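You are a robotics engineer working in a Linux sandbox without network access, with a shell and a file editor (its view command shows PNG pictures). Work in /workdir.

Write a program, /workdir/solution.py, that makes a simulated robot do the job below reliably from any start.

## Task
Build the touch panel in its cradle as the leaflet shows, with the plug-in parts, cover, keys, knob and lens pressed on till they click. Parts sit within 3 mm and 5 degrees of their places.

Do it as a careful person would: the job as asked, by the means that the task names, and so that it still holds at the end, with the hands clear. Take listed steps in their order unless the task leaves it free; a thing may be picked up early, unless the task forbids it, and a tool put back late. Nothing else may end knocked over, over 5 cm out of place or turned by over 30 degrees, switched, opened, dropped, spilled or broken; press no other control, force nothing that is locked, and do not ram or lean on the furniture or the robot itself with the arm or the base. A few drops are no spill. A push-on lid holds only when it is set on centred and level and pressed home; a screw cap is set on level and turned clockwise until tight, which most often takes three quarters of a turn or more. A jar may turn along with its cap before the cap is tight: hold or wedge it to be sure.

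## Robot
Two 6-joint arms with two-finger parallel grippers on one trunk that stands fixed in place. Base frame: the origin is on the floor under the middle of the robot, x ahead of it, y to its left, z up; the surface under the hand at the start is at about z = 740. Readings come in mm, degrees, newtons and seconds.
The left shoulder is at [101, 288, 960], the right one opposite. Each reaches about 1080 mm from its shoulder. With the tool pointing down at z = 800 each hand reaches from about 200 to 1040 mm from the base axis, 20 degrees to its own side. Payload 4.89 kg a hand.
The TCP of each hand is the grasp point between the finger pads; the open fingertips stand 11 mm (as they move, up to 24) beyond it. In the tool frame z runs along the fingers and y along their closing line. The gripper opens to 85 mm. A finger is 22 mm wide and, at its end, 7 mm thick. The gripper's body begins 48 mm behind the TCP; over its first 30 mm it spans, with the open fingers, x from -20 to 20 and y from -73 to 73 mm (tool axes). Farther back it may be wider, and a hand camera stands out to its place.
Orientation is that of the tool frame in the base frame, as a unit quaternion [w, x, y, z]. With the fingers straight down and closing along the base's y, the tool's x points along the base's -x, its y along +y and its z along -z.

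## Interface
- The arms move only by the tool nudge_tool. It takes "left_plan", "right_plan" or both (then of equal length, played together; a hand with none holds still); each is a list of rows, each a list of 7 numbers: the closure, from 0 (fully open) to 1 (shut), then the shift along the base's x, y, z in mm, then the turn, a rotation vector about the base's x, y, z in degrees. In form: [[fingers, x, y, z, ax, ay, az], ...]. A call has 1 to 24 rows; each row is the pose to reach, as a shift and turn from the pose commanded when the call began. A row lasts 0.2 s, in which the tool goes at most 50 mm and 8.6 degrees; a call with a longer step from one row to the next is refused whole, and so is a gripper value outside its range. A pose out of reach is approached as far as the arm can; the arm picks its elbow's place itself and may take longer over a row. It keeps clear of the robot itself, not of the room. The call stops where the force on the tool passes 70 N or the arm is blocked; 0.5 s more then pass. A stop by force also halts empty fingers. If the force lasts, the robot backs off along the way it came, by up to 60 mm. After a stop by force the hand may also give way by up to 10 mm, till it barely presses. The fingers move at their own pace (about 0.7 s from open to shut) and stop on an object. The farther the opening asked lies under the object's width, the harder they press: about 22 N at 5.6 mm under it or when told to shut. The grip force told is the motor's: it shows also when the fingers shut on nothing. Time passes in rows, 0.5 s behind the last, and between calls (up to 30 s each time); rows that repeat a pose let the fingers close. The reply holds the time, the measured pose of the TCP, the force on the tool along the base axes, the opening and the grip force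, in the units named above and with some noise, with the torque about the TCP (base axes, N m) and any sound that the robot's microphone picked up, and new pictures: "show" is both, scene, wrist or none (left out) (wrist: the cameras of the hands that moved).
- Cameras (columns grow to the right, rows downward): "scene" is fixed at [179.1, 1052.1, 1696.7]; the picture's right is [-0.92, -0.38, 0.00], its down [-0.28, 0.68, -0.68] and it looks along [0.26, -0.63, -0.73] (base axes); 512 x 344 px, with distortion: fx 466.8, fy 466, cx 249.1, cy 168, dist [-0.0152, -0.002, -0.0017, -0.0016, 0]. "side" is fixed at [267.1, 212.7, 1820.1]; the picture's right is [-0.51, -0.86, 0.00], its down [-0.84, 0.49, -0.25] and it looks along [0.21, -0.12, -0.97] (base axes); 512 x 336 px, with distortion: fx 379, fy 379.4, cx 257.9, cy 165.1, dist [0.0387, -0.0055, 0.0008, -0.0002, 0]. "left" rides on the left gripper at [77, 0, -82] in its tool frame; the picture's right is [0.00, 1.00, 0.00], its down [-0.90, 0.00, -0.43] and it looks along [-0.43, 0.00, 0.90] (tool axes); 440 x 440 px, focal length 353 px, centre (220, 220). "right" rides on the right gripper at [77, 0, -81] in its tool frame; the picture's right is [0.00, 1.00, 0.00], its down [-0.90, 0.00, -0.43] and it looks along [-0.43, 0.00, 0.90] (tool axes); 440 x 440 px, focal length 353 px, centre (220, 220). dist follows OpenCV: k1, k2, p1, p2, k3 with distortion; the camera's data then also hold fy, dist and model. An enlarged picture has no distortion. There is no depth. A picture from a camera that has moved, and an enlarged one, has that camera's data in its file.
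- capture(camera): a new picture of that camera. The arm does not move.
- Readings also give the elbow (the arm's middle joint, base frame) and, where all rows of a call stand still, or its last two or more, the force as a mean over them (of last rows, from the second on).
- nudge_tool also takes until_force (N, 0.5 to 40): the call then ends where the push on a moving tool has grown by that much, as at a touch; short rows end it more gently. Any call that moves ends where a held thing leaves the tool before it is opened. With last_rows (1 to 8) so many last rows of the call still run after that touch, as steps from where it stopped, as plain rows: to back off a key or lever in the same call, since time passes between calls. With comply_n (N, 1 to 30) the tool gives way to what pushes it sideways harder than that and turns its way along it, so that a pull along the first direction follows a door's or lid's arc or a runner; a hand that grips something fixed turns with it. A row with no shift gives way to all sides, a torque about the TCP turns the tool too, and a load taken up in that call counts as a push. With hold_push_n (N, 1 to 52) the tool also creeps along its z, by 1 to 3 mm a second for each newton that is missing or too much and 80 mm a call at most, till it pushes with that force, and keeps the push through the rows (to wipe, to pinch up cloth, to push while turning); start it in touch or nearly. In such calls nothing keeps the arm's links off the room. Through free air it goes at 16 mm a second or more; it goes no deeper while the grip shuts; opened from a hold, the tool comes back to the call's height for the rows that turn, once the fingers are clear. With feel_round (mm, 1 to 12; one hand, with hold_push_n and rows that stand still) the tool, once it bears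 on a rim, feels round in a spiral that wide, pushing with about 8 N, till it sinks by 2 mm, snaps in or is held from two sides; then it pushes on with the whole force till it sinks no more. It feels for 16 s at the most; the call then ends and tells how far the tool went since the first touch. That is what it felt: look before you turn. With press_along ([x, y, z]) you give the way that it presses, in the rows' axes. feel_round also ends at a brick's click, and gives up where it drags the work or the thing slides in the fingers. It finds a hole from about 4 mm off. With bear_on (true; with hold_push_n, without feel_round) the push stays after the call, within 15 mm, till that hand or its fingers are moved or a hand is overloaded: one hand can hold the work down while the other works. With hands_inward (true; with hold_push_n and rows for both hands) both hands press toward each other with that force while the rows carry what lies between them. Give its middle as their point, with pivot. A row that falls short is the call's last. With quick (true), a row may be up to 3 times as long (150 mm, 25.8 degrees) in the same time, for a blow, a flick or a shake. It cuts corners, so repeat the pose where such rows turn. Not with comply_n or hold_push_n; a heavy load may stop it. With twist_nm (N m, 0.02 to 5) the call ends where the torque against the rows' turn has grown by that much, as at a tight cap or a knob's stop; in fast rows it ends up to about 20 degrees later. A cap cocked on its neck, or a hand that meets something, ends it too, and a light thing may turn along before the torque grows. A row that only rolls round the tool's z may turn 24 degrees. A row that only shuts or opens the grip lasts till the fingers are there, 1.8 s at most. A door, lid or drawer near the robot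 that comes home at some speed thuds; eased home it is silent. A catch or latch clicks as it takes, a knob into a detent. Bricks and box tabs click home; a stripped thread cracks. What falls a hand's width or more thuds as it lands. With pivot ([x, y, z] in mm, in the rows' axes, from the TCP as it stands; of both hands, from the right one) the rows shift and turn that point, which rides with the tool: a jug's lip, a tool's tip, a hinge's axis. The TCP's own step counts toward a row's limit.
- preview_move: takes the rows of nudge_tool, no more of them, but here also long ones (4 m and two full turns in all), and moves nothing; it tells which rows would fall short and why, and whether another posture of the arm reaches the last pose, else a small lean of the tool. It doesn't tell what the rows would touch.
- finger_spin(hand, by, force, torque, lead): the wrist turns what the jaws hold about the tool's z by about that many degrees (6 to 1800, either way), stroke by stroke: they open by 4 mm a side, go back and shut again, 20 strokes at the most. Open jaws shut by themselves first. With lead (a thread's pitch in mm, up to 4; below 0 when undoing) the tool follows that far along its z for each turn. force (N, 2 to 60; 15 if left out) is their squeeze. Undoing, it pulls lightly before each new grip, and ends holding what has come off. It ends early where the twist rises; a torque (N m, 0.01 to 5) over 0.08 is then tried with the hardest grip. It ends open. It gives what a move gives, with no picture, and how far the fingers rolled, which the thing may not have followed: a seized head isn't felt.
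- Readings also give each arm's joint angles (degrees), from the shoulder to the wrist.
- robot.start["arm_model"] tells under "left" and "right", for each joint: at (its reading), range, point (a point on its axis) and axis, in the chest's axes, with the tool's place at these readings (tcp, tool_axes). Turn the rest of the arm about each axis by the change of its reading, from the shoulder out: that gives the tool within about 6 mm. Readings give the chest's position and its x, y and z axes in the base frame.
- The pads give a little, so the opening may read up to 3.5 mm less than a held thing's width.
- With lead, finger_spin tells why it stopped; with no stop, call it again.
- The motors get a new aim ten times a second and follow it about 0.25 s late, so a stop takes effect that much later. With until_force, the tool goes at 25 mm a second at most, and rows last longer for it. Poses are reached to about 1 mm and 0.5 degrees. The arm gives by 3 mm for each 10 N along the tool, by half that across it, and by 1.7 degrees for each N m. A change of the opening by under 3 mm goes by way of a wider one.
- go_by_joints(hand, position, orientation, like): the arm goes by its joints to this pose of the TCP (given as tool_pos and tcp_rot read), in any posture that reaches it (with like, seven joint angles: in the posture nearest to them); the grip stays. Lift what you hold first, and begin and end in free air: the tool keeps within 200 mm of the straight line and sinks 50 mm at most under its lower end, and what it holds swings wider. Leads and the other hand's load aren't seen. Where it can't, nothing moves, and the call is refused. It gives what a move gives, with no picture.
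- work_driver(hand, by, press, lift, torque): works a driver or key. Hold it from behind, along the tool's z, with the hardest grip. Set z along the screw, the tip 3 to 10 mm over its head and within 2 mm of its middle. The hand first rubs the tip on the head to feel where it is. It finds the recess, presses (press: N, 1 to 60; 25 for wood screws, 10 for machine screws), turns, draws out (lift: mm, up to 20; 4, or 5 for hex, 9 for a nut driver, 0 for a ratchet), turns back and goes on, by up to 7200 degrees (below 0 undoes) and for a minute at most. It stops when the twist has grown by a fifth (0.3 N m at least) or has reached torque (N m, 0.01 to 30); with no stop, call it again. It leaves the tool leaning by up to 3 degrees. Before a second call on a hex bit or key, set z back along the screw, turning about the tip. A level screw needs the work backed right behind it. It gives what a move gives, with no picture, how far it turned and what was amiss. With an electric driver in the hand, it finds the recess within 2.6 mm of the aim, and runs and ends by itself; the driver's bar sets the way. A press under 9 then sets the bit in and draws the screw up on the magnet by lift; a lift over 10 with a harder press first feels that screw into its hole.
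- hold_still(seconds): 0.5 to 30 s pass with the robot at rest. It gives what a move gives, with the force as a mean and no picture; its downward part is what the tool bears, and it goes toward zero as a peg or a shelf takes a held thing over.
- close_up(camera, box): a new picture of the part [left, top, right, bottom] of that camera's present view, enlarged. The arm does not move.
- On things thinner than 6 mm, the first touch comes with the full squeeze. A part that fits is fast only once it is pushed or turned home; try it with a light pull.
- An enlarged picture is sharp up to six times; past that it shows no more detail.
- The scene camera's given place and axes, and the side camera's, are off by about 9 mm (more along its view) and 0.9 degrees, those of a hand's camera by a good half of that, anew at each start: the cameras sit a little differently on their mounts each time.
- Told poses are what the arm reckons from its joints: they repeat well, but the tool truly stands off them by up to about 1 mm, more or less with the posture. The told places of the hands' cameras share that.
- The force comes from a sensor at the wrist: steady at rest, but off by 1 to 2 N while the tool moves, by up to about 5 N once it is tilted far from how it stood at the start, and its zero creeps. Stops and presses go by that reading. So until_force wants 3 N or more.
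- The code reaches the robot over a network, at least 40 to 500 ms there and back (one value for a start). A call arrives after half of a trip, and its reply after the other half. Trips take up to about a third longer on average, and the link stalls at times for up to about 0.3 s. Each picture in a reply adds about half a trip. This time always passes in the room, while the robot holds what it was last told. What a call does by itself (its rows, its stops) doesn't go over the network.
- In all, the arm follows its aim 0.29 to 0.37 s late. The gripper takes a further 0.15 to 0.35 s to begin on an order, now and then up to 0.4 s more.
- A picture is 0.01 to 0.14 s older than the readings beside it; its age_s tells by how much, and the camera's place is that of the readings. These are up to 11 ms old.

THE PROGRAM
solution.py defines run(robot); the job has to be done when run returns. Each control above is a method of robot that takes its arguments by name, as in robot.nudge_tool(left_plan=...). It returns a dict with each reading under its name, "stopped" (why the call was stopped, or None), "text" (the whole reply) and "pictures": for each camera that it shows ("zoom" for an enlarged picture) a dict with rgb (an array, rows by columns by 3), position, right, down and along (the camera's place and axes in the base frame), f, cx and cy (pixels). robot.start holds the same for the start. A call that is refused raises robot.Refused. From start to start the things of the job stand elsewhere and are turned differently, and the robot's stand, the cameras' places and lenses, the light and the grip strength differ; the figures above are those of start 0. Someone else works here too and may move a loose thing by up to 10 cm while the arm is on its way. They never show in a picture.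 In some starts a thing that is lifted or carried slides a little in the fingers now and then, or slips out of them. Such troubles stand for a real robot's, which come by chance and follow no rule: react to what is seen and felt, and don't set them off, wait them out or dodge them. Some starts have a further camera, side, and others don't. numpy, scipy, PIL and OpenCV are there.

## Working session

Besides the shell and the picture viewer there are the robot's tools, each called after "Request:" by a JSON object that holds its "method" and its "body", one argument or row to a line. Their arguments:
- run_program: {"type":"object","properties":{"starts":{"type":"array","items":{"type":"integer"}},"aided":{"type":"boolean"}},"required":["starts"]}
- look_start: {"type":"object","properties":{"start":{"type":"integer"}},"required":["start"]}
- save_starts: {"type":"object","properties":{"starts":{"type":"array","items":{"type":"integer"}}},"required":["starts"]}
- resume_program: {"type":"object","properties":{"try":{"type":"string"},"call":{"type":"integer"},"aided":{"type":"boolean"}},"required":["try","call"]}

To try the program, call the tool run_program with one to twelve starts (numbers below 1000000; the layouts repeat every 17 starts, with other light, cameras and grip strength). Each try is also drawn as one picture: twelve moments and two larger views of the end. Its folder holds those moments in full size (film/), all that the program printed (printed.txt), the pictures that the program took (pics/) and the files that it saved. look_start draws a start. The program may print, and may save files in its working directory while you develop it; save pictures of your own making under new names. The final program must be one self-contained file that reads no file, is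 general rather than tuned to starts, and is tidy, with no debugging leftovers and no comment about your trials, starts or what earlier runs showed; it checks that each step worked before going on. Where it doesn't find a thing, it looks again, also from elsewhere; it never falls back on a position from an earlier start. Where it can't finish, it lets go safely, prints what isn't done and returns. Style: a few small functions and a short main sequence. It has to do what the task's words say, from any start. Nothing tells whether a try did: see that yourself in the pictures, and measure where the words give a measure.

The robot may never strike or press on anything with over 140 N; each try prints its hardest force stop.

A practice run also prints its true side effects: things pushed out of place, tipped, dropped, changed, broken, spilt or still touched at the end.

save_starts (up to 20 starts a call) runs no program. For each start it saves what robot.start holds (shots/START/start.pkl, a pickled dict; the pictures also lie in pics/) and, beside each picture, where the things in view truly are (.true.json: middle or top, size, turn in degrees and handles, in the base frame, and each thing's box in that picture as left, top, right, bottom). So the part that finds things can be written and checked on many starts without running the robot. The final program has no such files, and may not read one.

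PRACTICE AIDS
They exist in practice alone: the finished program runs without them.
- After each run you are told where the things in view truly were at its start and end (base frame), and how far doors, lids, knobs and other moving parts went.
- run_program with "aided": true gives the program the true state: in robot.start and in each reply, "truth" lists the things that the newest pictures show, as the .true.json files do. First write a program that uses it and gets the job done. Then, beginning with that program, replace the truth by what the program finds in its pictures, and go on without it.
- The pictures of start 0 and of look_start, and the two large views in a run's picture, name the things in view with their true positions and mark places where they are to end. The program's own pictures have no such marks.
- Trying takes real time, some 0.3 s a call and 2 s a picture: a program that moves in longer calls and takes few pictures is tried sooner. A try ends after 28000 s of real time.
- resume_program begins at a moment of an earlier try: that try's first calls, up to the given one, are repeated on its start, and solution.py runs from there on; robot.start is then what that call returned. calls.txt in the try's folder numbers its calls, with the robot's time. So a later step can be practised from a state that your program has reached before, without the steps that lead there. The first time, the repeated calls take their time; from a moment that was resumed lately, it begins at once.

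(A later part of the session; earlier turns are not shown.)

```bash
cd /workdir && cat build.sh && ./build.sh final && wc solution.py && sed -n 1,420p solution.py
```

```text
#!/bin/bash
# build.sh dev|final
cd /workdir && python3 - "$1" <<'P'
import sys,re
s='\n\n'.join(open(f'src/{f}.py').read().rstrip('\n')+'\n' for f in('a_geom','b_parts','c_vision','d_hand','e_job'))
if sys.argv[1]=='final': s=re.sub(r'(?m)^ *(log|keep)\(.*\n','',s)
else:
    s+='\n\n'+open('src/z_dev.py').read()
    if sys.argv[1]!='dev': s+='\n\n'+open(f'src/{sys.argv[1]}.py').read()
compile(s,'solution.py','exec');open('solution.py','w').write(s);print(len(s.split('\n')),'lines')
P
1561 lines
 1560  9396 73496 solution.py
"""Builds the touch panel in its cradle, in the order of the leaflet.

Each part is found by its colour and then by fitting its edges in the pictures
of a hand camera. Lengths are in mm, angles in degrees, forces in newtons.
"""
from contextlib import suppress
from dataclasses import dataclass
from functools import cached_property, lru_cache, partial
from itertools import product

import cv2
import numpy as np
from scipy.ndimage import gaussian_filter, map_coordinates
from scipy.spatial.transform import Rotation

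# ---------------------------------------------------------------- poses

UP = np.array([0.0, 0.0, 1.0])


def pose(x=0.0, y=0.0, z=0.0, ax=0.0, ay=0.0, az=0.0):
    """A 4x4 pose from a shift (mm) and a rotation vector (degrees)."""
    T = np.eye(4)
    T[:3, :3] = cv2.Rodrigues(np.radians([ax, ay, az]))[0]
    T[:3, 3] = x, y, z
    return T


def inv(T):
    return np.linalg.inv(T)


def apply(T, points):
    return np.asarray(points, float) @ T[:3, :3].T + T[:3, 3]


def norm(v):
    return np.linalg.norm(v, axis=-1)


def unit(v):
    return v / np.maximum(norm(v), 1e-9)[..., None]


def wrap(angle, period=360.0):
    return (angle + period / 2) % period - period / 2


def yaw_of(T):
    return np.degrees(np.arctan2(T[1, 0], T[0, 0]))


def tilt_of(T):
    return np.degrees(np.arccos(np.clip(T[2, 2], -1, 1)))


def step_between(A, B):
    """Shift and turn, in base axes, that lead from pose A to pose B."""
    turn = Rotation.from_matrix(B[:3, :3] @ A[:3, :3].T).as_rotvec(degrees=True)
    return np.r_[B[:3, 3] - A[:3, 3], turn]


def stepped(T, step):
    """T after a shift and a turn about its own origin, both in base axes."""
    S = pose(*step)
    S[:3, :3] = S[:3, :3] @ T[:3, :3]
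    S[:3, 3] += T[:3, 3]
    return S


def raised(T, dz):
    return pose(z=dz) @ T


def levelled(T, z=None):
    """T without its tilt, and at the height z if one is given."""
    return pose(*T[:2, 3], T[2, 3] if z is None else z, az=yaw_of(T))


def apart(A, B):
    return norm(A[:2, 3] - B[:2, 3])


# ---------------------------------------------------------------- shapes

CORNERS = np.array([[1, 1], [-1, 1], [-1, -1], [1, -1]])
MAP_MIDDLE = 120


def outline(size, z, at=(0, 0), inset=0.0):
    """Corners of a rectangle (size is a pair) or a circle (size is a diameter)."""
    if np.isscalar(size):
        a = np.linspace(0, 2 * np.pi, 36 if size > 11 else 16, endpoint=False)
        xy = (size / 2 - inset) * np.c_[np.cos(a), np.sin(a)]
    else:
        xy = (np.array(size) / 2 - inset) * CORNERS
    return np.c_[xy + at, np.full(len(xy), z)]


def edge_table(*columns):
    """One row for each edge: its two ends and the normals of its two faces."""
    return np.stack(np.broadcast_arrays(*columns), -2).reshape(-1, 4, 3)


def solid(size, profile, at=(0, 0), drawn=True, opaque=True):
    """A convex body as (edges, planes, vertices); profile lists z or (z, inset)."""
    levels = [(p, 0.0) if np.isscalar(p) else p for p in profile]
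    V = np.array([outline(size, z, at, inset) for z, inset in levels])
    W = np.roll(V, -1, 1)
    sides = unit(np.cross((W - V)[:-1], V[1:] - V[:-1]))
    cap = np.broadcast_to(UP, V[:1].shape)
    faces = np.concatenate([-cap, sides, cap])
    edges = np.concatenate([edge_table(V, W, faces[:-1], faces[1:]),
                            edge_table(V[:-1], V[1:], sides, np.roll(sides, 1, 1))])
    planes = np.c_[sides.reshape(-1, 3), -(sides * V[:-1]).sum(-1).ravel()]
    planes = np.vstack([planes, [0, 0, -1, levels[0][0]], [0, 0, 1, -levels[-1][0]]])
    return edges if drawn else edges[:0], planes if opaque else None, V.reshape(-1, 3)


def mark(size, z, at=(0, 0), facing=UP):
    """The rim of a hole or of a print on a level face."""
    V = outline(size, z, at)
    return edge_table(V, np.roll(V, -1, 0), facing, facing), None, V


class Shape:
    """Some solids and marks, with points along their edges."""

    def __init__(self, spacing, *pieces):
        edges = np.concatenate([p[0] for p in pieces])
        self.hulls = [p[1] for p in pieces if p[1] is not None]
        self.vertices = [p[2] for p in pieces]
        lengths = norm(edges[:, 1] - edges[:, 0])
        counts = np.ceil(lengths / spacing).astype(int)
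        along = np.concatenate([(np.arange(n) + 0.5) / n for n in counts])[:, None]
        a, b, self.face1, self.face2 = np.repeat(edges, counts, 0).transpose(1, 0, 2)
        self.points = a + (b - a) * along
        self.tangents = unit(b - a)
        bend = (self.face1 * self.face2).sum(1)
        self.sharp = (bend < 0.8) | (bend > 0.99999)

    def heights(self, T):
        return apply(T, np.concatenate(self.vertices))[:, 2]

    def relief(self, T):
        """A map of its heights at the pose T, one cell to the mm."""
        tops = np.zeros((2 * MAP_MIDDLE,) * 2)
        for V in sorted((apply(T, vertices) for vertices in self.vertices), key=lambda V: V[:, 2].max()):
            corners = (V[:, :2] + MAP_MIDDLE).round().astype(np.int32)
            cv2.fillConvexPoly(tops, cv2.convexHull(corners), V[:, 2].max())
        return tops

    def hides(self, points, eye):
        """Which of the points the solids hide from the eye (in the shape's frame)."""
        hidden = np.zeros(len(points), bool)
        for planes in self.hulls:
            depth = points @ planes[:, :3].T + planes[:, 3] + 0.03
            rate = (eye - points) @ planes[:, :3].T + 1e-9
            enter = np.where(rate < 0, -depth / rate, 0).max(1)
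            hidden |= enter < np.where(rate > 0, -depth / rate, 1).min(1)
        return hidden

    def edges_from(self, eye):
        """Indices of the points that show as an edge from the eye."""
        rays = eye - self.points
        front1, front2 = (rays * self.face1).sum(1) > 0, (rays * self.face2).sum(1) > 0
        index = np.flatnonzero((front1 != front2) | (front1 & self.sharp))
        return index[~self.hides(self.points[index], eye)]


# ---------------------------------------------------------------- the parts
# A part's frame has its origin under its middle; seen from the panel's front,
# x runs to the right, y to the back and z up.

@dataclass(eq=False)
class Kind:
    name: str
    colour: str
    size: object            # footprint: (length, width) or a diameter
    height: float           # of its main body
    symmetry: float         # the least turn about z that leaves it the same
    shape: Shape
    grips: tuple = ()       # (x, y, fingertip height, yaw of the hand, width held)
    clicks: bool = False    # when it is pressed home
    tumbles: tuple = ()     # turns about x and y in which it may lie after a fall

    @property
    def radius(self):
        return norm(outline(self.size, 0)).max()

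    @property
    def small(self):
        return self.radius < 30

    @property
    def angular(self):
        return not np.isscalar(self.size)

    def middle(self, T):
        return T @ pose(z=self.height / 2)

    def resting(self, T, level):
        return raised(T, level - min(T[2, 3], self.shape.heights(T).min()))

    def lies(self, centre):
        """The ways that it may lie with its middle at that place."""
        return [centre @ pose(az=yaw) @ pose(ax=ax, ay=ay) @ pose(z=-self.height / 2)
                for ax, ay in ((0, 0), *self.tumbles)
                for yaw in np.arange(0, 360 if (ax + ay) % 180 else self.symmetry, 45)]

    def patch(self, margin):
        """A grid of points over the footprint and a margin round it."""
        x, y = np.broadcast_to(self.size, 2) / 2 + margin
        return np.mgrid[-x:x:25j, -y:y:25j, 0:1].reshape(3, -1).T


def brackets(inner, thick, arm, profile, at=(0, 0), bevel=0.0):
    """Four L-shaped corner guides round a pocket of half size inner."""
    (x, y), (low, high) = inner, profile
    walls = [((arm + thick, thick), (x + (thick - arm) / 2, y + thick / 2), (0, 1)),
             ((thick, arm), (x + thick / 2, y - arm / 2), (1, 0))]
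    return [solid(size, [low, high - bevel, (high, bevel * (CORNERS * c * side < 0))], c * mid + at)
            for c in CORNERS for size, mid, side in walls]


ASLANT, ON_SIDE, ON_FRONT, ON_HEAD = (0, 52), (0, 90), (90, 0), (0, 180)


def round_part(name, colour, diameter, profile, tips, tumbles, *details, clicks=True):
    return Kind(name, colour, diameter, profile[-1][0], 15, Shape(1.0, solid(diameter, profile), *details),
                ((0, 0, tips, 0, diameter),), clicks, tumbles)


def block_part(name, colour, size, profile, tips, tumbles, *details):
    square = size[0] == size[1]
    grips = ((0, 0, tips, 0, size[1]), (0, 0, tips, 90, size[0]))
    return Kind(name, colour, size, profile[-1][0], 90 if square else 180,
                Shape(1.0, solid(size, profile), *details), grips[:1] if square else grips, True, tumbles)


def pane(name, colour, thick, window, tips):
    shape = Shape(3.0, solid((96, 54), [0, thick]), mark(window, thick))
    return Kind(name, colour, (96, 54), thick, 180, shape,
                tuple((x, 0, tips, 0, 54) for x in (0, 12, -12, 22, -22)))


POSTS = CORNERS * (72, 42)
WINDOW = (-12, 14)
KEY_HOLES = {"green": (-54, -33), "yellow": (-24, -33), "blue": (6, -33), "red": (36, -33)}
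LENS_HOLE, SHAFT = (64, -33), (64, 14)
RELAY_SOCKETS, TERMINAL_SOCKET, BUZZER_SOCKET = [(-44, 19), (-44, -19)], (46, -19), (46, 19)

CRADLE = Kind("cradle", "black", (215, 155), 10, 360, Shape(
    4.0, solid((215, 155), [0.3, 9.7]), *brackets((85.45, 55.45), 7.2, 16, (10, 17), bevel=2.5),
    *[mark(7.8, 12.3, c * (100.6, 70.6)) for c in CORNERS]))
SHELL = Kind("back shell", "grey", (170, 110), 14, 180, Shape(
    4.0, solid((170, 110), [2.3, 7.8]), solid((163.6, 103.6), [7.8, 11.9], opaque=False),
    solid((163.5, 103.5), [7.8, 9.8], drawn=False), mark((158.8, 98.8), 14),
    *[solid(4.8, [12, 39.2, (43, 1.4)], at) for at in POSTS]),
    ((0, -52.2, 4, 0, 5.6), (25, -52.2, 4, 0, 5.6), (-25, -52.2, 4, 0, 5.6), (82.2, 0, 4, 90, 5.6)))
BOARD = Kind("circuit board", "green", (156, 96), 1.6, 360, Shape(
    3.0, solid((156, 96), [0, 1.6]), solid((33.6, 23.5), [1.6, 13.1]),
    *[solid((24.4, 17.4), [1.6, 6.3], at) for at in RELAY_SOCKETS],
    solid((32.6, 16.6), [1.6, 6.6], TERMINAL_SOCKET), solid(19.2, [1.6, 5.5], BUZZER_SOCKET),
    *[mark(6.25, 1.6, at) for at in POSTS]),
    ((0, 0, 4, 0, 24), (0, 0, 4, 90, 34)))
CARRIER = Kind("display carrier", "blue or black", (156, 96), 2.4, 360, Shape(
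    3.0, solid((156, 96), [0, 2.4]), solid((105.8, 13.8), [2.4, 10.3], (-9, -33)),
    *brackets((48.55, 27.5), 2.35, 10, (2.4, 11.6), WINDOW, bevel=1.2),
    *[mark(7.4, 11, at) for at in KEY_HOLES.values()], *[mark(6.25, 2.4, at) for at in POSTS]),
    tuple((x, -33, 3.6, 0, 14) for x in (-5, 11, -21)))
DISPLAY = pane("display module", "neutral", 6.6, (89.8, 47.8), 0.3)
GLASS = pane("cover glass", "tinted", 2.8, (86, 44), -1.5)
COVER = Kind("front cover", "white", (170, 110), 42.4, 360, Shape(
    3.0, solid((170, 110), [0, 42.4]), mark((90, 48), 42.4, WINDOW), mark(9, 42.4, LENS_HOLE),
    solid((101.9, 3.9), [42.4, 55.2], (-12, 42)), solid(5.9, [44.4, 53.7], SHAFT),
    *[solid((3.9, 48), [42.4, 55.2], (x, 16)) for x in (-61, 37)],
    *[mark((10, 10), 42.4, at) for at in KEY_HOLES.values()],
    *[mark((14, 3), 42.4, (x, -47)) for x, _ in KEY_HOLES.values()]),
    ((0, 42, 44, 0, 4), (37, 8, 44, 90, 4)), True)
SPACER = round_part("spacer", "white", 12, [0.5, (21.8, 0)], 12, (ON_SIDE,), mark(7.8, 21.8), clicks=False)
BUZZER = round_part("buzzer", "black", 14, [0.5, (14.4, 0)], 6, (ON_SIDE, ON_HEAD), mark(2.6, 14.5))
KNOB = round_part("knob", "black", 24.4, [1, 14.7, (16.4, 1.1)], 4, (ON_SIDE, ON_HEAD), mark(9, 0.5, facing=-UP))
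LENS = round_part("lens", "amber", 15, [4.9, 14, (17, 1.5)], 6.5, (ASLANT, ON_SIDE, ON_HEAD),
                  solid(7.6, [0, 4.9]))
RELAY = block_part("relay", "orange", (20, 13), [0.8, (16, 0)], 7, (ON_SIDE, ON_FRONT, ON_HEAD),
                   mark((14.6, 7.9), 16.3), mark((4.6, 3.6), 16.3))
TERMINAL = block_part("terminal block", "green", (28, 12), [0.6, (17, 0)], 7, (ON_SIDE, ON_FRONT, ON_HEAD),
                      *[mark(3.8, 17.2, (x, 0)) for x in range(-10, 11, 5)])
KEYS = {colour: block_part(colour + " key cap", colour, (16, 16), [5, 15, (16, 1)], 7,
                           (ASLANT, ON_SIDE, ON_HEAD), solid((8.2, 8.2), [0, 5])) for colour in KEY_HOLES}


@dataclass(eq=False)
class Step:
    kind: Kind
    host: Kind              # the part that it sits on
    seat: np.ndarray        # its pose on that part
    entry: float            # how far over its seat it first meets something


STEPS = [
    Step(SHELL, CRADLE, pose(0, 0, 10), 7),
    Step(BOARD, SHELL, pose(0, 0, 10), 33),
    Step(BUZZER, BOARD, pose(*BUZZER_SOCKET, 1.6), 4),
    Step(TERMINAL, BOARD, pose(*TERMINAL_SOCKET, 1.6), 5),
    *[Step(RELAY, BOARD, pose(*at, 1.6), 5) for at in RELAY_SOCKETS],
    *[Step(SPACER, SHELL, pose(*at, 11.6), 31.4) for at in POSTS[[1, 0, 2, 3]]],
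    Step(CARRIER, SHELL, pose(0, 0, 34), 9),
    Step(DISPLAY, CARRIER, pose(*WINDOW, 2.8), 9),
    Step(GLASS, CARRIER, pose(*WINDOW, 9.6), 3),
    Step(COVER, SHELL, pose(0, 0, 8), 38),
    *[Step(KEYS[colour], COVER, pose(*at, 37.4), 5) for colour, at in KEY_HOLES.items()],
    Step(LENS, COVER, pose(*LENS_HOLE, 37.4), 5),
    Step(KNOB, COVER, pose(*SHAFT, 44.4), 9.5),
]


def tip_reach(opening):
    """How far the fingertips stand beyond the TCP at this opening."""
    return np.interp(opening, [0, 13, 25, 43, 54, 64, 75, 85],
                     [23.9, 24.3, 24.0, 22.2, 20.3, 17.9, 14.6, 10.9])


@lru_cache
def fingers(opening):
    """The gripper's fingers in the hand's frame: z up, y along the closing line."""
    tip, pieces = -tip_reach(opening), []
    for side in (-1, 1):
        for width, near, far, low, high in ((22, 0.5, 7, 0, 38), (16, 7, 13, 6, 38), (34, 0, 32, 36, 70)):
            middle = side * (opening + near + far) / 2
            pieces.append(solid((width, far - near), [tip + low, tip + high], (0, middle)))
    return Shape(4.0, *pieces)


# ---------------------------------------------------------------- pictures

BENCH_Z = 740.0
BENCH_TINT = np.array([-0.19, 0.15])    # log R/G and log B/G of the bench mat in white light
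HUES = {"red": (-22, 30, 0.4), "orange": (-60, -20, 0.35), "amber": (-82, -46, 0.45),
        "yellow": (-105, -70, 0.45), "green": (-170, -120, 0.28), "blue": (98, 130, 0.4),
        "teal": (158, 230, 0.1), "bench": (122, 162, 0.14)}     # hue from, to; least saturation


def log_colours(rgb):
    return np.log(cv2.GaussianBlur(rgb.astype(np.float32), (0, 0), 1.0) + 8)


def tint_of(logs):
    return logs[..., [0, 2]] - logs[..., [1]]


def bench_colour(logs, guess=None):
    """The mat's log colour among these pixels: it is the wide bluish area."""
    logs = logs.reshape(-1, 3)[::7]
    if guess is None:
        guess = logs[np.argsort(2 * logs[:, 2] - logs[:, 1] - logs[:, 0])[int(0.7 * len(logs))]]
    for reach in (0.1, 0.07, 0.07):
        near = norm(tint_of(logs - guess)) < reach
        if near.mean() > 0.1:
            guess = np.median(logs[near], 0)
    return guess


def camera_pose(picture):
    axes = np.column_stack([picture[k] for k in ("right", "down", "along")])
    return pose(*picture["position"], *Rotation.from_matrix(axes).as_rotvec(degrees=True))


class View:
    """A picture of a hand's camera."""

    def __init__(self, hand, picture):
        self.hand, self.hand_at, self.fingers = hand, hand.at, fingers(hand.opening)
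        self.rgb, self.f = np.asarray(picture["rgb"]), picture["f"]
        self.centre = np.array([picture["cx"], picture["cy"]]) - 0.5
        self.size = np.array(self.rgb.shape[1::-1])

    @property
    def camera(self):
        return self.hand_at @ self.hand.mount

    def project(self, points):
        q = apply(inv(self.camera), points)
        return q[..., :2] / np.maximum(q[..., 2:], 1.0) * self.f + self.centre

    def on_level(self, pixels, z):
        """The points at height z that these pixels show."""
        rays = np.c_[(pixels - self.centre) / self.f, np.ones(len(pixels))] @ self.camera[:3, :3].T
        return self.camera[:3, 3] + rays * (z - self.camera[2, 3]) / rays[:, 2:]

    def scale(self, T):
        """Pixels to the mm at the pose T."""
        return self.f / (inv(self.camera) @ T)[2, 3]

    def sample(self, image, points):
        """Values of an image where the points show; zero outside the picture."""
        uv = self.project(points).astype(np.float32)
        grid = uv.reshape(len(uv), -1, 2)
        return cv2.remap(np.asarray(image, np.float32), grid, None, cv2.INTER_LINEAR).reshape(uv.shape[:-1])

    def silhouette(self, shape, T, grow=0):
        mask = np.zeros(self.rgb.shape[:2], np.uint8)
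        for vertices in shape.vertices:
            corners = self.project(apply(T, vertices)).round().astype(np.int32)
            cv2.fillConvexPoly(mask, cv2.convexHull(corners), 1)
        return cv2.dilate(mask, np.ones((2 * grow + 1,) * 2, np.uint8)) > 0

    def colours_ahead(self):
        """The log colours of the pixels that show the bench right before the robot."""
        patch = Shape(100, solid((330, 800), [-1, 0], (595, 50)))
        shown = self.silhouette(patch, pose(z=BENCH_Z)) & ~self.silhouette(self.fingers, self.hand_at, 6)
        return log_colours(self.rgb)[shown]

    @cached_property
    def tones(self):
        return cv2.GaussianBlur(np.sqrt(self.rgb.astype(np.float32) * 255), (0, 0), 0.8)

    @cached_property
    def grain(self):
```

```bash
cd /workdir && sed -n 420,900p solution.py
```

```text
    def grain(self):
        return np.percentile(norm(np.diff(self.tones, axis=0)), 40)

    @cached_property
    def contrast(self):
        """How clear an edge each pixel lies on, 0 to 1, for eight directions of its normal."""
        dx, dy = (cv2.Sobel(self.tones, -1, *order) / 8 for order in ((1, 0), (0, 1)))
        slopes = np.array([norm(dx * np.cos(a) + dy * np.sin(a)) for a in np.arange(8) * np.pi / 8])
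        slopes = np.maximum(slopes - 1.5 * np.median(slopes), 0).astype(np.float32)
        return slopes / (slopes + 6)

    @cached_property
    def colours(self):
        """A mask for each colour name, balanced on the bench mat."""
        logs = log_colours(self.rgb)
        logs -= bench_colour(logs, self.hand.mat)
        tint, light = tint_of(logs) + BENCH_TINT, logs.mean(-1)
        strength, hue = norm(tint), np.degrees(np.arctan2(tint[..., 1], tint[..., 0]))
        masks = {name: ((hue - low) % 360 < high - low) & (strength > least)
                 for name, (low, high, least) in HUES.items()}
        neutral = (strength < 0.14) | (light < -0.85) & (strength < 0.3)
        masks["bench"] &= ~masks["blue"] & ~neutral
        masks.update(neutral=neutral, white=neutral & (light > -0.2), grey=neutral & (light < 0.15),
                     black=neutral & (light < -0.3), tinted=neutral | masks["teal"])
        masks.update({"blue or black": masks["blue"] | masks["black"], "any": True,
                      "vivid green": masks["green"] & (strength + logs[..., 1] / 2 > 0.6),
                      "pure black": masks["black"] & (tint[..., 0] > -0.05)})
        clear = ~self.silhouette(self.fingers, self.hand_at, 6)
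        return {name: mask & clear for name, mask in masks.items()}

    def own_colour(self, kind):
        """Where that shade shows which tells the part from others of its colour."""
        return self.colours[{TERMINAL: "vivid green", KNOB: "pure black", GLASS: "teal"}.get(kind, kind.colour)]

    def edges(self, shape, T, others=()):
        """The edge points of a shape at T that show: index, pixel and normal in the picture."""
        eye = self.camera[:3, 3]
        index = shape.edges_from(apply(inv(T), eye))
        points = apply(T, shape.points[index])
        pixels = self.project(points)
        shown = ((pixels > 3) & (pixels < self.size - 4)).all(1)
        for other, at in ((self.fingers, self.hand_at), *others):
            shown &= ~other.hides(apply(inv(at), points), apply(inv(at), eye))
        along = unit(self.project(points + 0.1 * shape.tangents[index] @ T[:3, :3].T) - pixels)
        return index[shown], pixels[shown], (along[:, ::-1] * (1, -1))[shown]

    def edge_offsets(self, pixels, normals, reach):
        """How far along each normal the picture has an edge, in pixels; nan for none."""
        if not len(pixels):
            return np.zeros(0)
        steps = np.arange(-np.ceil(reach) - 1, np.ceil(reach) + 1.1, 0.5)
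        lines = pixels[:, None] + steps[:, None] * normals[:, None]
        sideways = (normals[:, ::-1] * (1, -1))[:, None]
        tones = np.mean([cv2.remap(self.tones, (lines + k * sideways).astype(np.float32), None,
                                   cv2.INTER_CUBIC, borderMode=cv2.BORDER_REPLICATE)
                         for k in (-2, -1, 0, 1, 2)], 0)
        slope = norm(tones[:, 2:] - tones[:, :-2])
        before, here, after = slope[:, :-2], slope[:, 1:-1], slope[:, 2:]
        peaks = (here >= before) & (here > after) & (here > 2 + 2 * self.grain)
        merit = peaks * np.sqrt(here) * np.exp(-1.5 * (steps[2:-2] / reach) ** 2)
        places = steps[2:-2] + 0.25 * (before - after) / np.minimum(before - 2 * here + after, -1e-6)
        return np.where(peaks.any(1), places[np.arange(len(places)), merit.argmax(1)], np.nan)


# ---------------------------------------------------------------- fitting shapes to pictures

def edge_equations(shape, view, T, reach, others=()):
    """Edge points, how a shift of each shows in the picture, its misfit and its weight."""
    index, pixels, normals = view.edges(shape, T, others)
    reach = max(2.0, reach * view.scale(T))
    offsets = view.edge_offsets(pixels, normals, reach)
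    ok = np.isfinite(offsets)
    points, normals, offsets = apply(T, shape.points[index[ok]]), normals[ok], offsets[ok]
    q = apply(inv(view.camera), points)
    slopes = np.c_[normals, -(normals * q[:, :2]).sum(1) / q[:, 2]] @ view.camera[:3, :3].T
    weights = 4 / (1 + (3 * offsets / reach) ** 2)
    return points, slopes, offsets * q[:, 2] / view.f, weights


def twist_rows(points, slopes, frame):
    """The same slopes for a shift and a turn in the given frame."""
    slopes = slopes @ frame[:3, :3]
    return np.c_[slopes, np.radians(np.cross(apply(inv(frame), points), slopes))]


def improved(x, rows, misfits, weights, spread):
    """One Gauss-Newton step; spread tells how far x is expected to lie from zero."""
    prior = 1 / np.maximum(spread, 1e-3) ** 2
    normal = rows.T @ (rows * weights[:, None]) + np.diag(prior)
    return x + np.linalg.solve(normal, rows.T @ (weights * misfits) - prior * x)


def fit(shape, views, T, spread, frame=None, others=(), reaches=(2, 1.5, 1, 0.7, 0.5, 0.5)):
    """The pose near T that lays the shape's edges on those in the views."""
    frame = T if frame is None else frame
    local, x = inv(frame) @ T, np.zeros(6)
    for reach in reaches:
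        equations = [edge_equations(shape, v, frame @ pose(*x) @ local, reach, others) for v in views]
        points, slopes, misfits, weights = map(np.concatenate, zip(*equations))
        x = improved(x, twist_rows(points, slopes, frame @ pose(*x[:3])), misfits, weights, spread)
    return frame @ pose(*x) @ local


def edge_merits(shape, view, T, frame, steps, slack):
    """How well the shape's edges meet the picture's, within slack, after each step in the frame."""
    index, _, normals = view.edges(shape, T)
    if len(index) < 12:
        return 0
    few = slice(None, None, 1 + len(index) // (250 if len(steps) < 4000 else 60))
    points = apply(inv(frame) @ T, shape.points[index[few]])
    channel = np.round(np.arctan2(normals[few, 1], normals[few, 0]) * 8 / np.pi).astype(int) % 8
    turns = Rotation.from_rotvec(steps[:, 3:], degrees=True).as_matrix()
    moved = points @ turns.transpose(0, 2, 1) + steps[:, None, :3]
    uv = view.project(apply(frame, moved)).round().astype(int).clip(0, view.size - 1)
    slack *= view.scale(T)
    kernel = np.ones((2 * int(slack * 0.7) + 1,) * 2, np.uint8)
    maps = np.array([cv2.GaussianBlur(cv2.dilate(m, kernel), (0, 0), 0.4 + slack / 3) for m in view.contrast])
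    return maps[channel, uv[..., 1], uv[..., 0]].mean(1)


def snap(shape, views, T, span, frame=None):
    """Coarse to fine search for the best edge match, within span along the frame's axes."""
    frame, span = T if frame is None else frame, np.array(span, float)
    count = {1: 15, 2: 15, 3: 11, 4: 7}.get(np.count_nonzero(span), 5)
    for _ in range(3):
        steps = np.array(list(product(*[np.linspace(-s, s, count if s else 1) for s in span])))
        merit = sum(edge_merits(shape, v, T, frame, steps, span[:3].max() / (count - 1)) for v in views)
        best = frame @ pose(*steps[np.argmax(merit - 0.002 * norm(steps / (span + 1e-9)))])
        T, frame, span = best @ inv(frame) @ T, best, span * 2.4 / (count - 1)
    return T


def support(shape, view, T, others=()):
    """The share of a shape's edge points that the picture bears out."""
    _, pixels, normals = view.edges(shape, T, others)
    slack = max(1.0, 0.35 * view.scale(T))
    offsets = view.edge_offsets(pixels, normals, 1.5 * slack)
    return (np.abs(offsets) < slack).sum() / max(len(offsets), 30)


def likeness(kind, view, T, wariness=0.5):
    """How well a part at T explains the picture, by its edges and its colour; 0 to 1."""
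    inside = view.silhouette(kind.shape, T)
    gap = 1 + int(view.scale(T))
    band = view.silhouette(kind.shape, T, 3 * gap) & ~view.silhouette(kind.shape, T, gap)
    share, tinge, spill = ((colour & area).sum() / max(area.sum(), 1) for colour, area in (
        (view.colours[kind.colour], inside), (view.own_colour(kind), inside), (view.own_colour(kind), band)))
    colour = min(1, share / 0.65, 0.6 + 20 * tinge if kind is GLASS else 1) * (1 - wariness * spill)
    shown = len(view.edges(kind.shape, T)[0])
    whole = len(kind.shape.edges_from(apply(inv(T), view.camera[:3, 3])))
    return support(kind.shape, view, T) * colour * min(1, shown / whole / 0.8)


def footprint_kernel(corners, cell):
    """Weights that reward a colour inside a footprint and count it against all round."""
    half = int(norm(corners).max() / cell) + 7
    inside = np.zeros((2 * half + 1,) * 2, np.uint8)
    cv2.fillConvexPoly(inside, cv2.convexHull((corners / cell + half).round().astype(np.int32)), 1)
    distance = cv2.distanceTransform(1 - inside, cv2.DIST_L2, 3)
    band = (distance > 1.5) & (distance < 4.5)
    return np.float32(inside / inside.sum()), np.float32(band / band.sum())


def blobs(kind, view, level, count):
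    """Rough poses where a patch of the part's colour and size lies on the bench."""
    cell = np.min(kind.size) / (10 if kind.small else 22)
    z = level + kind.height * 0.6
    seen = view.on_level(view.size * np.array([[0, 0], [1, 0], [0, 0.85], [1, 0.85]]), z)
    xs, ys = (np.arange(seen[:, i].min(), seen[:, i].max(), cell) for i in (0, 1))
    grid = np.stack(np.broadcast_arrays(xs[None], ys[:, None], z), -1)
    colour, bench = (view.sample(view.colours[name], grid) for name in (kind.colour, "bench"))
    if kind is GLASS:
        colour = 0.6 * colour + 0.4 * view.sample(view.own_colour(kind), grid)
    yaws = np.arange(0, min(kind.symmetry, 180), 15 if kind.small else 6)
    merits = []
    for yaw in yaws:
        inside, band = footprint_kernel(apply(pose(az=yaw), outline(kind.size, 0))[:, :2], cell)
        filled, spilt, free = (cv2.filter2D(m, -1, k, borderType=cv2.BORDER_CONSTANT)
                               for m, k in ((colour, inside), (colour, band), (bench, band)))
        merits.append((filled - 0.7 * spilt) * np.minimum(1, free / 0.4))
    merit, turn, found = np.max(merits, 0), np.argmax(merits, 0), []
    while len(found) < count and merit.max() > 0.35:
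        row, column = np.unravel_index(merit.argmax(), merit.shape)
        found.append(pose(xs[column], ys[row], level, az=yaws[turn[row, column]]))
        cv2.circle(merit, (int(column), int(row)), int(1.2 * kind.radius / cell), 0, -1)
    return found


def sightings(kind, view, level, count=3):
    """Where parts of this kind may lie in the view, as (likeness, pose), the best first."""
    found = []
    for rough in blobs(kind, view, level, count):
        slack = 4 if kind.small else 14
        turn = kind.angular * (45 if kind.small else 8)
        tries = []
        for flip in range(0, int(kind.symmetry), 90 if kind.small else 180):
            T = snap(kind.shape, [view], rough @ pose(az=flip), (slack, slack, 0, 0, 0, turn))
            for way in range(0, int(kind.symmetry), 180):
                T = fit(kind.shape, [view], T @ pose(az=way), (3, 3, 0 if kind.small else 3, 0, 0, turn))
                tries.append((likeness(kind, view, T), T))
        found.append(max(tries, key=lambda s: s[0]))
    return sorted(found, key=lambda s: -s[0])


def weighed(kind, views, T):
    """Fits a guess to views from several sides; returns its score, its likeness and its pose."""
    span = (4, 4, 5, 0, 0, 25) if kind.small else (8, 8, 10, 0, 0, 4)
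    reaches = (2, 1.5, 1, 1) if kind.small else (3, 2, 2, 1.5, 1, 1)
    T = snap(kind.shape, views, T, span, pose(*kind.middle(T)[:3, 3]))
    T = fit(kind.shape, views, T, (4, 4, 4, 4, 4, 4 * kind.angular), kind.middle(T), reaches=reaches)
    singly = [(v, fit(kind.shape, [v], T, (0.5, 0.5, 0, 0, 0, 0), pose(), reaches=(1, 0.7, 0.5))) for v in views]
    merit = np.mean([likeness(kind, v, U, 0.5 if kind.small else 0.2) for v, U in singly])
    merit *= kind.shape.heights(T).min() > BENCH_Z - 5
    return merit * np.sqrt(sum(len(v.edges(kind.shape, U)[0]) for v, U in singly)), merit, T


def best_pose(kind, views, guesses):
    """The likeness and pose of the best guess. It is also tried end for end, and propped up if it fits poorly."""
    tries = []

    def weigh(poses):
        tries.extend(weighed(kind, views, T) for T in poses)
        tries.sort(key=lambda s: -s[0])

    weigh(guesses)
    if kind.small:
        weigh([T @ way for _, _, T in tries[:2] for way in (pose(), pose(z=kind.height, ax=180))])
        if 0.35 < tries[0][1] < 0.8:
            weigh([stepped(kind.middle(T), (0, 0, 0, ax, ay, 0)) @ pose(z=-kind.height / 2)
                   for _, _, T in tries[:4] for ax, ay, _ in outline(44, 0)[::6]])
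    else:
        if tries[0][1] < 0.7:
            weigh([snap(kind.shape, views, levelled(guesses[0], BENCH_Z + z), (20, 20, 14, 24, 24, 10))
                   for z in (15, 45)])
        weigh([tries[0][2] @ pose(az=way) for way in range(0, kind.symmetry, 180)])
    return tries[0][1:]


# ---------------------------------------------------------------- the arms
# A hand's frame is its tool's, turned so that z points up; its camera looks along x.

TOOL_TO_HAND = np.diag([-1.0, 1.0, -1.0, 1.0])
FULL_OPENING = 85.0
ARM_OFFSET = 133.0          # how far the wrist stands beside the plane of its arm
ARM_REACH = (285.0, 855.0)  # of the upright hand, from the arm's first axis
WRIST = pose(z=242)         # in the hand's frame


class Setback(Exception):
    """Something didn't work out; the step may be tried again."""


class DeadEnd(Exception):
    """Something didn't work out, and another try won't mend it."""


@dataclass
class Load:
    kind: Kind
    held: np.ndarray        # the part's pose in the hand
    width: float            # between the fingers

    def __post_init__(self):
        self.as_gripped = self.held

    def fills(self, opening):
        return max(0.7, self.width - 4.5) < opening < self.width + 3


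class Hand:
    def __init__(self, robot, name):
        self.robot, self.name, self.side = robot, name, 1 if name == "left" else -1
        start = robot.start
        first_axis = np.array(start["arm_model"][name]["point"][0]) @ np.array(start["chest axes"])
        self.base = (first_axis + start["chest position"])[:2]
        self.mat = self.cradle = None   # the bench's colour and the cradle's pose, as this hand finds them
        self.load, self.clicks = None, 0
        self.read(start)
        self.aim, self.closure = self.at, 0.0
        picture = start["pictures"].get(name) or self.picture()
        self.mount = inv(self.at) @ camera_pose(picture)    # the camera's pose on the hand
        self.first_view = View(self, picture)

    def read(self, reply):
        w, x, y, z = reply[self.name + "_tcp_rot"]
        turn = Rotation.from_quat([x, y, z, w]).as_rotvec(degrees=True)
        self.at = pose(*reply[self.name + "_tool_pos"], *turn) @ TOOL_TO_HAND
        self.opening = reply[self.name + "_grip_width"]
        heard = " ".join(line for line in reply["text"].splitlines() if line.startswith("heard"))
        self.clicks += heard.count("snap") + heard.count("click") - heard.count("pop")

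    def distance(self, T):
        return norm(T[:2, 3] - self.base)

    def shortfall(self, T):
        return abs(self.distance(T) - np.clip(self.distance(T), *ARM_REACH))

    def heading(self, T):
        """The hand's yaw at T that leaves the wrist in the middle of its range."""
        dx, dy = (T @ WRIST)[:2, 3] - self.base
        beside = np.arcsin(min(1, ARM_OFFSET / np.hypot(dx, dy)))
        return np.degrees(np.arctan2(dy, dx) + self.side * beside)

    def twist(self, T):
        """How far the wrist is turned from the middle of its range."""
        return np.degrees(np.arctan2(*(pose(az=-self.heading(T)) @ T)[1, :2]))

    def may_lean(self, T):
        """Tells if camera, gripper and wrist stay off the bench with the fingertips on it like this."""
        outward = np.sin(np.arctan2((pose(az=-self.heading(T)) @ T)[0, 2], T[2, 2]))
        return T[2, 0] < 0.62 and abs(T[2, 1]) < 0.33 and T[2, 2] > max(0.52, 0.5 - 0.38 * outward)

    def route(self, A, goals, pace, turn_pace):
        """Poses along straight legs through the goals, turning the way the wrist can."""
        def numbers(T):
            yaw = self.heading(T) + self.twist(T)
            return np.r_[T[:3, 3], step_between(pose(), pose(az=-yaw) @ T)[3:], yaw]

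        poses = []
        for a, b in zip(map(numbers, (A, *goals)), map(numbers, goals)):
            count = int(max(norm((b - a)[:3]) / pace, norm((b - a)[3:]) / turn_pace)) + 1
            poses += [pose(*q[:3], az=q[6]) @ pose(0, 0, 0, *q[3:6]) for q in np.linspace(a, b, count + 1)[1:]]
        return poses

    def plan(self, poses):
        """The rows for these poses; a turn past half a turn goes on counting."""
        rows, turn = [], np.zeros(3)
        for T in poses:
            shift, short = np.split(step_between(self.aim, T), 2)
            turn = min(short, short - 360 * unit(short), key=lambda way: norm(way - turn))
            rows.append(np.r_[self.closure, shift, turn].tolist())
        return {self.name + "_plan": rows}

    def can_go(self, *goals):
        try:
            reply = self.robot.preview_move(**self.plan(self.route(self.aim, goals, 500, 80)))
        except self.robot.Refused:
            return False
        return "fall short" not in reply["text"]

    def move(self, *goals, pace=45, opening=None, rest=0, **options):
        """Goes through the goals; returns why the robot stopped, or None."""
        if opening is not None:
            self.closure = float(np.clip(1 - opening / FULL_OPENING, 0, 1))
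        poses, stopped = self.route(self.aim, goals, pace, 8) + [goals[-1]] * rest, None
        while poses and not stopped:
            rows, poses = poses[:21], poses[21:]
            reply = self.robot.nudge_tool(**self.plan(rows), **options)
            self.read(reply)
            short = norm(step_between(self.at, rows[-1])) > 3.5
            stopped = reply["stopped"] or ("fell short" if short else None)
            self.aim = self.at if stopped else rows[-1]
            if self.load and not self.load.fills(self.opening):
                raise Setback("it slipped in the fingers")
        return stopped

    def go(self, *goals, **options):
        """A move through free air."""
        stopped = self.move(*goals, **options)
        if stopped and ("fell short" in stopped or "left the tool" in stopped):
            stopped = self.move(goals[-1], **options)
        if stopped:
            raise Setback(f"the {self.name} hand didn't get there ({stopped})")

    def settle(self, goal, within=0.4):
        """Corrects the aim until the hand truly stands at the goal."""
        for _ in range(4):
            error = step_between(self.at, goal)
            if max(norm(error[:2]), abs(error[2]) / 3, norm(error[3:])) < within:
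                break
            self.go(stepped(self.aim, error), pace=5, rest=1)

    def set_opening(self, opening):
        if "left the tool" in (self.move(self.aim, opening=opening, rest=2) or ""):
            self.move(self.aim, rest=2)

    def push_down(self, depth, force, pace=2.0):
        """Sinks by depth at most, till the push has grown by force; tells if it has."""
        start = self.aim
        stopped = self.move(raised(start, -depth), pace=pace, until_force=force)
        if stopped:
            self.aim = raised(start, self.at[2, 3] - start[2, 3])
        return bool(stopped)

    def picture(self):
        return self.robot.capture(camera=self.name)["pictures"][self.name]

    def look(self, T=None, radius=None):
        """A new view, enlarged on the ball of that radius round T if one is given."""
        if T is not None:
            whole = self.first_view
            as_then = whole.hand_at @ inv(self.at) @ T
            half = max(radius * whole.scale(as_then), whole.size[0] / 12)
            if half < 0.47 * whole.size.min():
                middle = whole.project(as_then[:3, 3]).clip(half, whole.size - half)
                box = np.r_[middle - half, middle - half].astype(int) + (0, 0, int(2 * half), int(2 * half))
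                return View(self, self.robot.close_up(camera=self.name, box=box.tolist())["pictures"]["zoom"])
        return View(self, self.picture())

    def view_from_above(self, T, height, radius=None, yaw=None, slant=12):
        """Takes the open hand to where its camera sees T from that height, and looks."""
        yaw = yaw_of(self.aim) if yaw is None else yaw
        ahead = 77 - height * np.tan(np.radians(slant))
        for nearer, turn in product((0, 50, 100), (0, 45, -45, 90, -90, 135, -135, 180)):
            x, y = T[:2, 3] + nearer * unit(self.base + (400, 0) - T[:2, 3])
            goal = pose(x, y, T[2, 3] + height - 82, az=yaw + turn) @ pose(ahead)
            if self.shortfall(goal) < 20 and self.can_go(goal):
                self.go(goal, opening=FULL_OPENING, rest=2)
                return self.look(T if radius else None, radius)
        raise Setback(f"the {self.name} hand can't look at {T[:2, 3].round()}")

    def views_round(self, T, height, radius, slant):
        return [self.view_from_above(T, height, radius, self.heading(T) + turn, slant) for turn in (-120, 0, 120)]


# ---------------------------------------------------------------- the bench

TRAVEL = 135.0              # height of an empty hand over the bench between places
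CLOSE_FIT = (1.5, 1, 1, 0.7, 0.5, 0.3, 0.3)     # how far edges are sought in close views, round by round
WORK_AREA = (660, 300)      # how far from the cradle parts are sought, along the bench and across it
SURE = 2                    # the promise of a place where a part was last seen or left


def feel_cradle(hand, cradle):
    """The cradle's pose, with its height found by a touch of the fingertips."""
    place = min((cradle @ pose(*c * (50, 25)) for c in CORNERS), key=hand.distance)
    over = pose(*place[:2, 3], BENCH_Z + TRAVEL, az=yaw_of(hand.aim))
    hand.go(over, raised(over, 52 - TRAVEL), opening=20, rest=2)
    if not hand.push_down(32, 4, 1.5):
        raise Setback("the cradle wasn't felt")
    level = hand.at[2, 3] - tip_reach(hand.opening) - CRADLE.height
    hand.go(over)
    return pose(*cradle[:2, 3], level, az=yaw_of(cradle))


def calibrate(hand, cradle):
    """Finds how the hand's camera truly sits, and where the cradle is for this hand."""
    views = [hand.view_from_above(raised(cradle, 10), height, None, hand.heading(cradle) + turn, slant)
             for turn, height, slant in ((0, 330, 15), (0, 210, 28), (-70, 230, 10), (-140, 260, 25),
                                         (70, 280, 30), (140, 220, 15))]
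    cradle = snap(CRADLE.shape, views[:1], cradle, (15, 15, 10, 0, 0, 3))
    seen = [snap(CRADLE.shape, [v], cradle, (18, 18, 6, 0, 0, 2)) for v in views]
    seen = [fit(CRADLE.shape, [v], T, (5, 5, 5, 1, 1, 1)) for v, T in zip(views, seen)]
    good = [(v, T) for v, T in zip(views, seen) if support(CRADLE.shape, v, T) > 0.5]
    if len(good) < 4:
        raise Setback("the cradle doesn't show clearly")
    cradle = feel_cradle(hand, cradle)
    rough, before, x = cradle, hand.mount, np.zeros(12)
    for reach in (None, None, None, 2, 1.5, 1, 1, 0.7, 0.7):
        rows, misfits, weights = [], [], []
        for view, T in good:
            if reach:
                points, slopes, misfit, weight = edge_equations(CRADLE.shape, view, cradle, reach)
            else:
                corners = np.repeat(outline(CRADLE.size, 10), 3, 0)
                points, slopes, weight = apply(cradle, corners), np.tile(np.eye(3), (4, 1)), np.ones(12)
                misfit = ((apply(view.camera @ inv(view.hand_at @ before) @ T, corners) - points) * slopes).sum(1)
            rows.append(np.c_[twist_rows(points, slopes, cradle), -twist_rows(points, slopes, view.camera)])
            misfits.append(misfit)
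            weights.append(weight)
        x = improved(x, *map(np.concatenate, (rows, misfits, weights)),
                     (20, 20, 0, 0.03, 0.03, 3, 8, 8, 8, 1, 1, 1))
        cradle, hand.mount = rough @ pose(*x[:6]), before @ pose(*x[6:])
    hand.cradle = cradle


class Bench:
    """Both hands and what they have seen."""

    def __init__(self, robot):
        self.hands = [Hand(robot, "left"), Hand(robot, "right")]
        self.hand = self.hands[0]           # the one at work
        self.mishaps = Setback, robot.Refused
        self.views, self.surveys = [], 0
        self.leads = {}                     # for each kind, where to look for it
        self.built = {CRADLE: np.eye(4)}    # poses of the parts put in, from the cradle
        self.done = []                      # the steps
        self.relief = CRADLE.shape.relief(pose())
        self.misses = []                    # hand poses in which this step's part wasn't caught
        self.unable = None                  # the hand that found no grasp of it
        self.set_downs = 0                  # how often it was set down again
```

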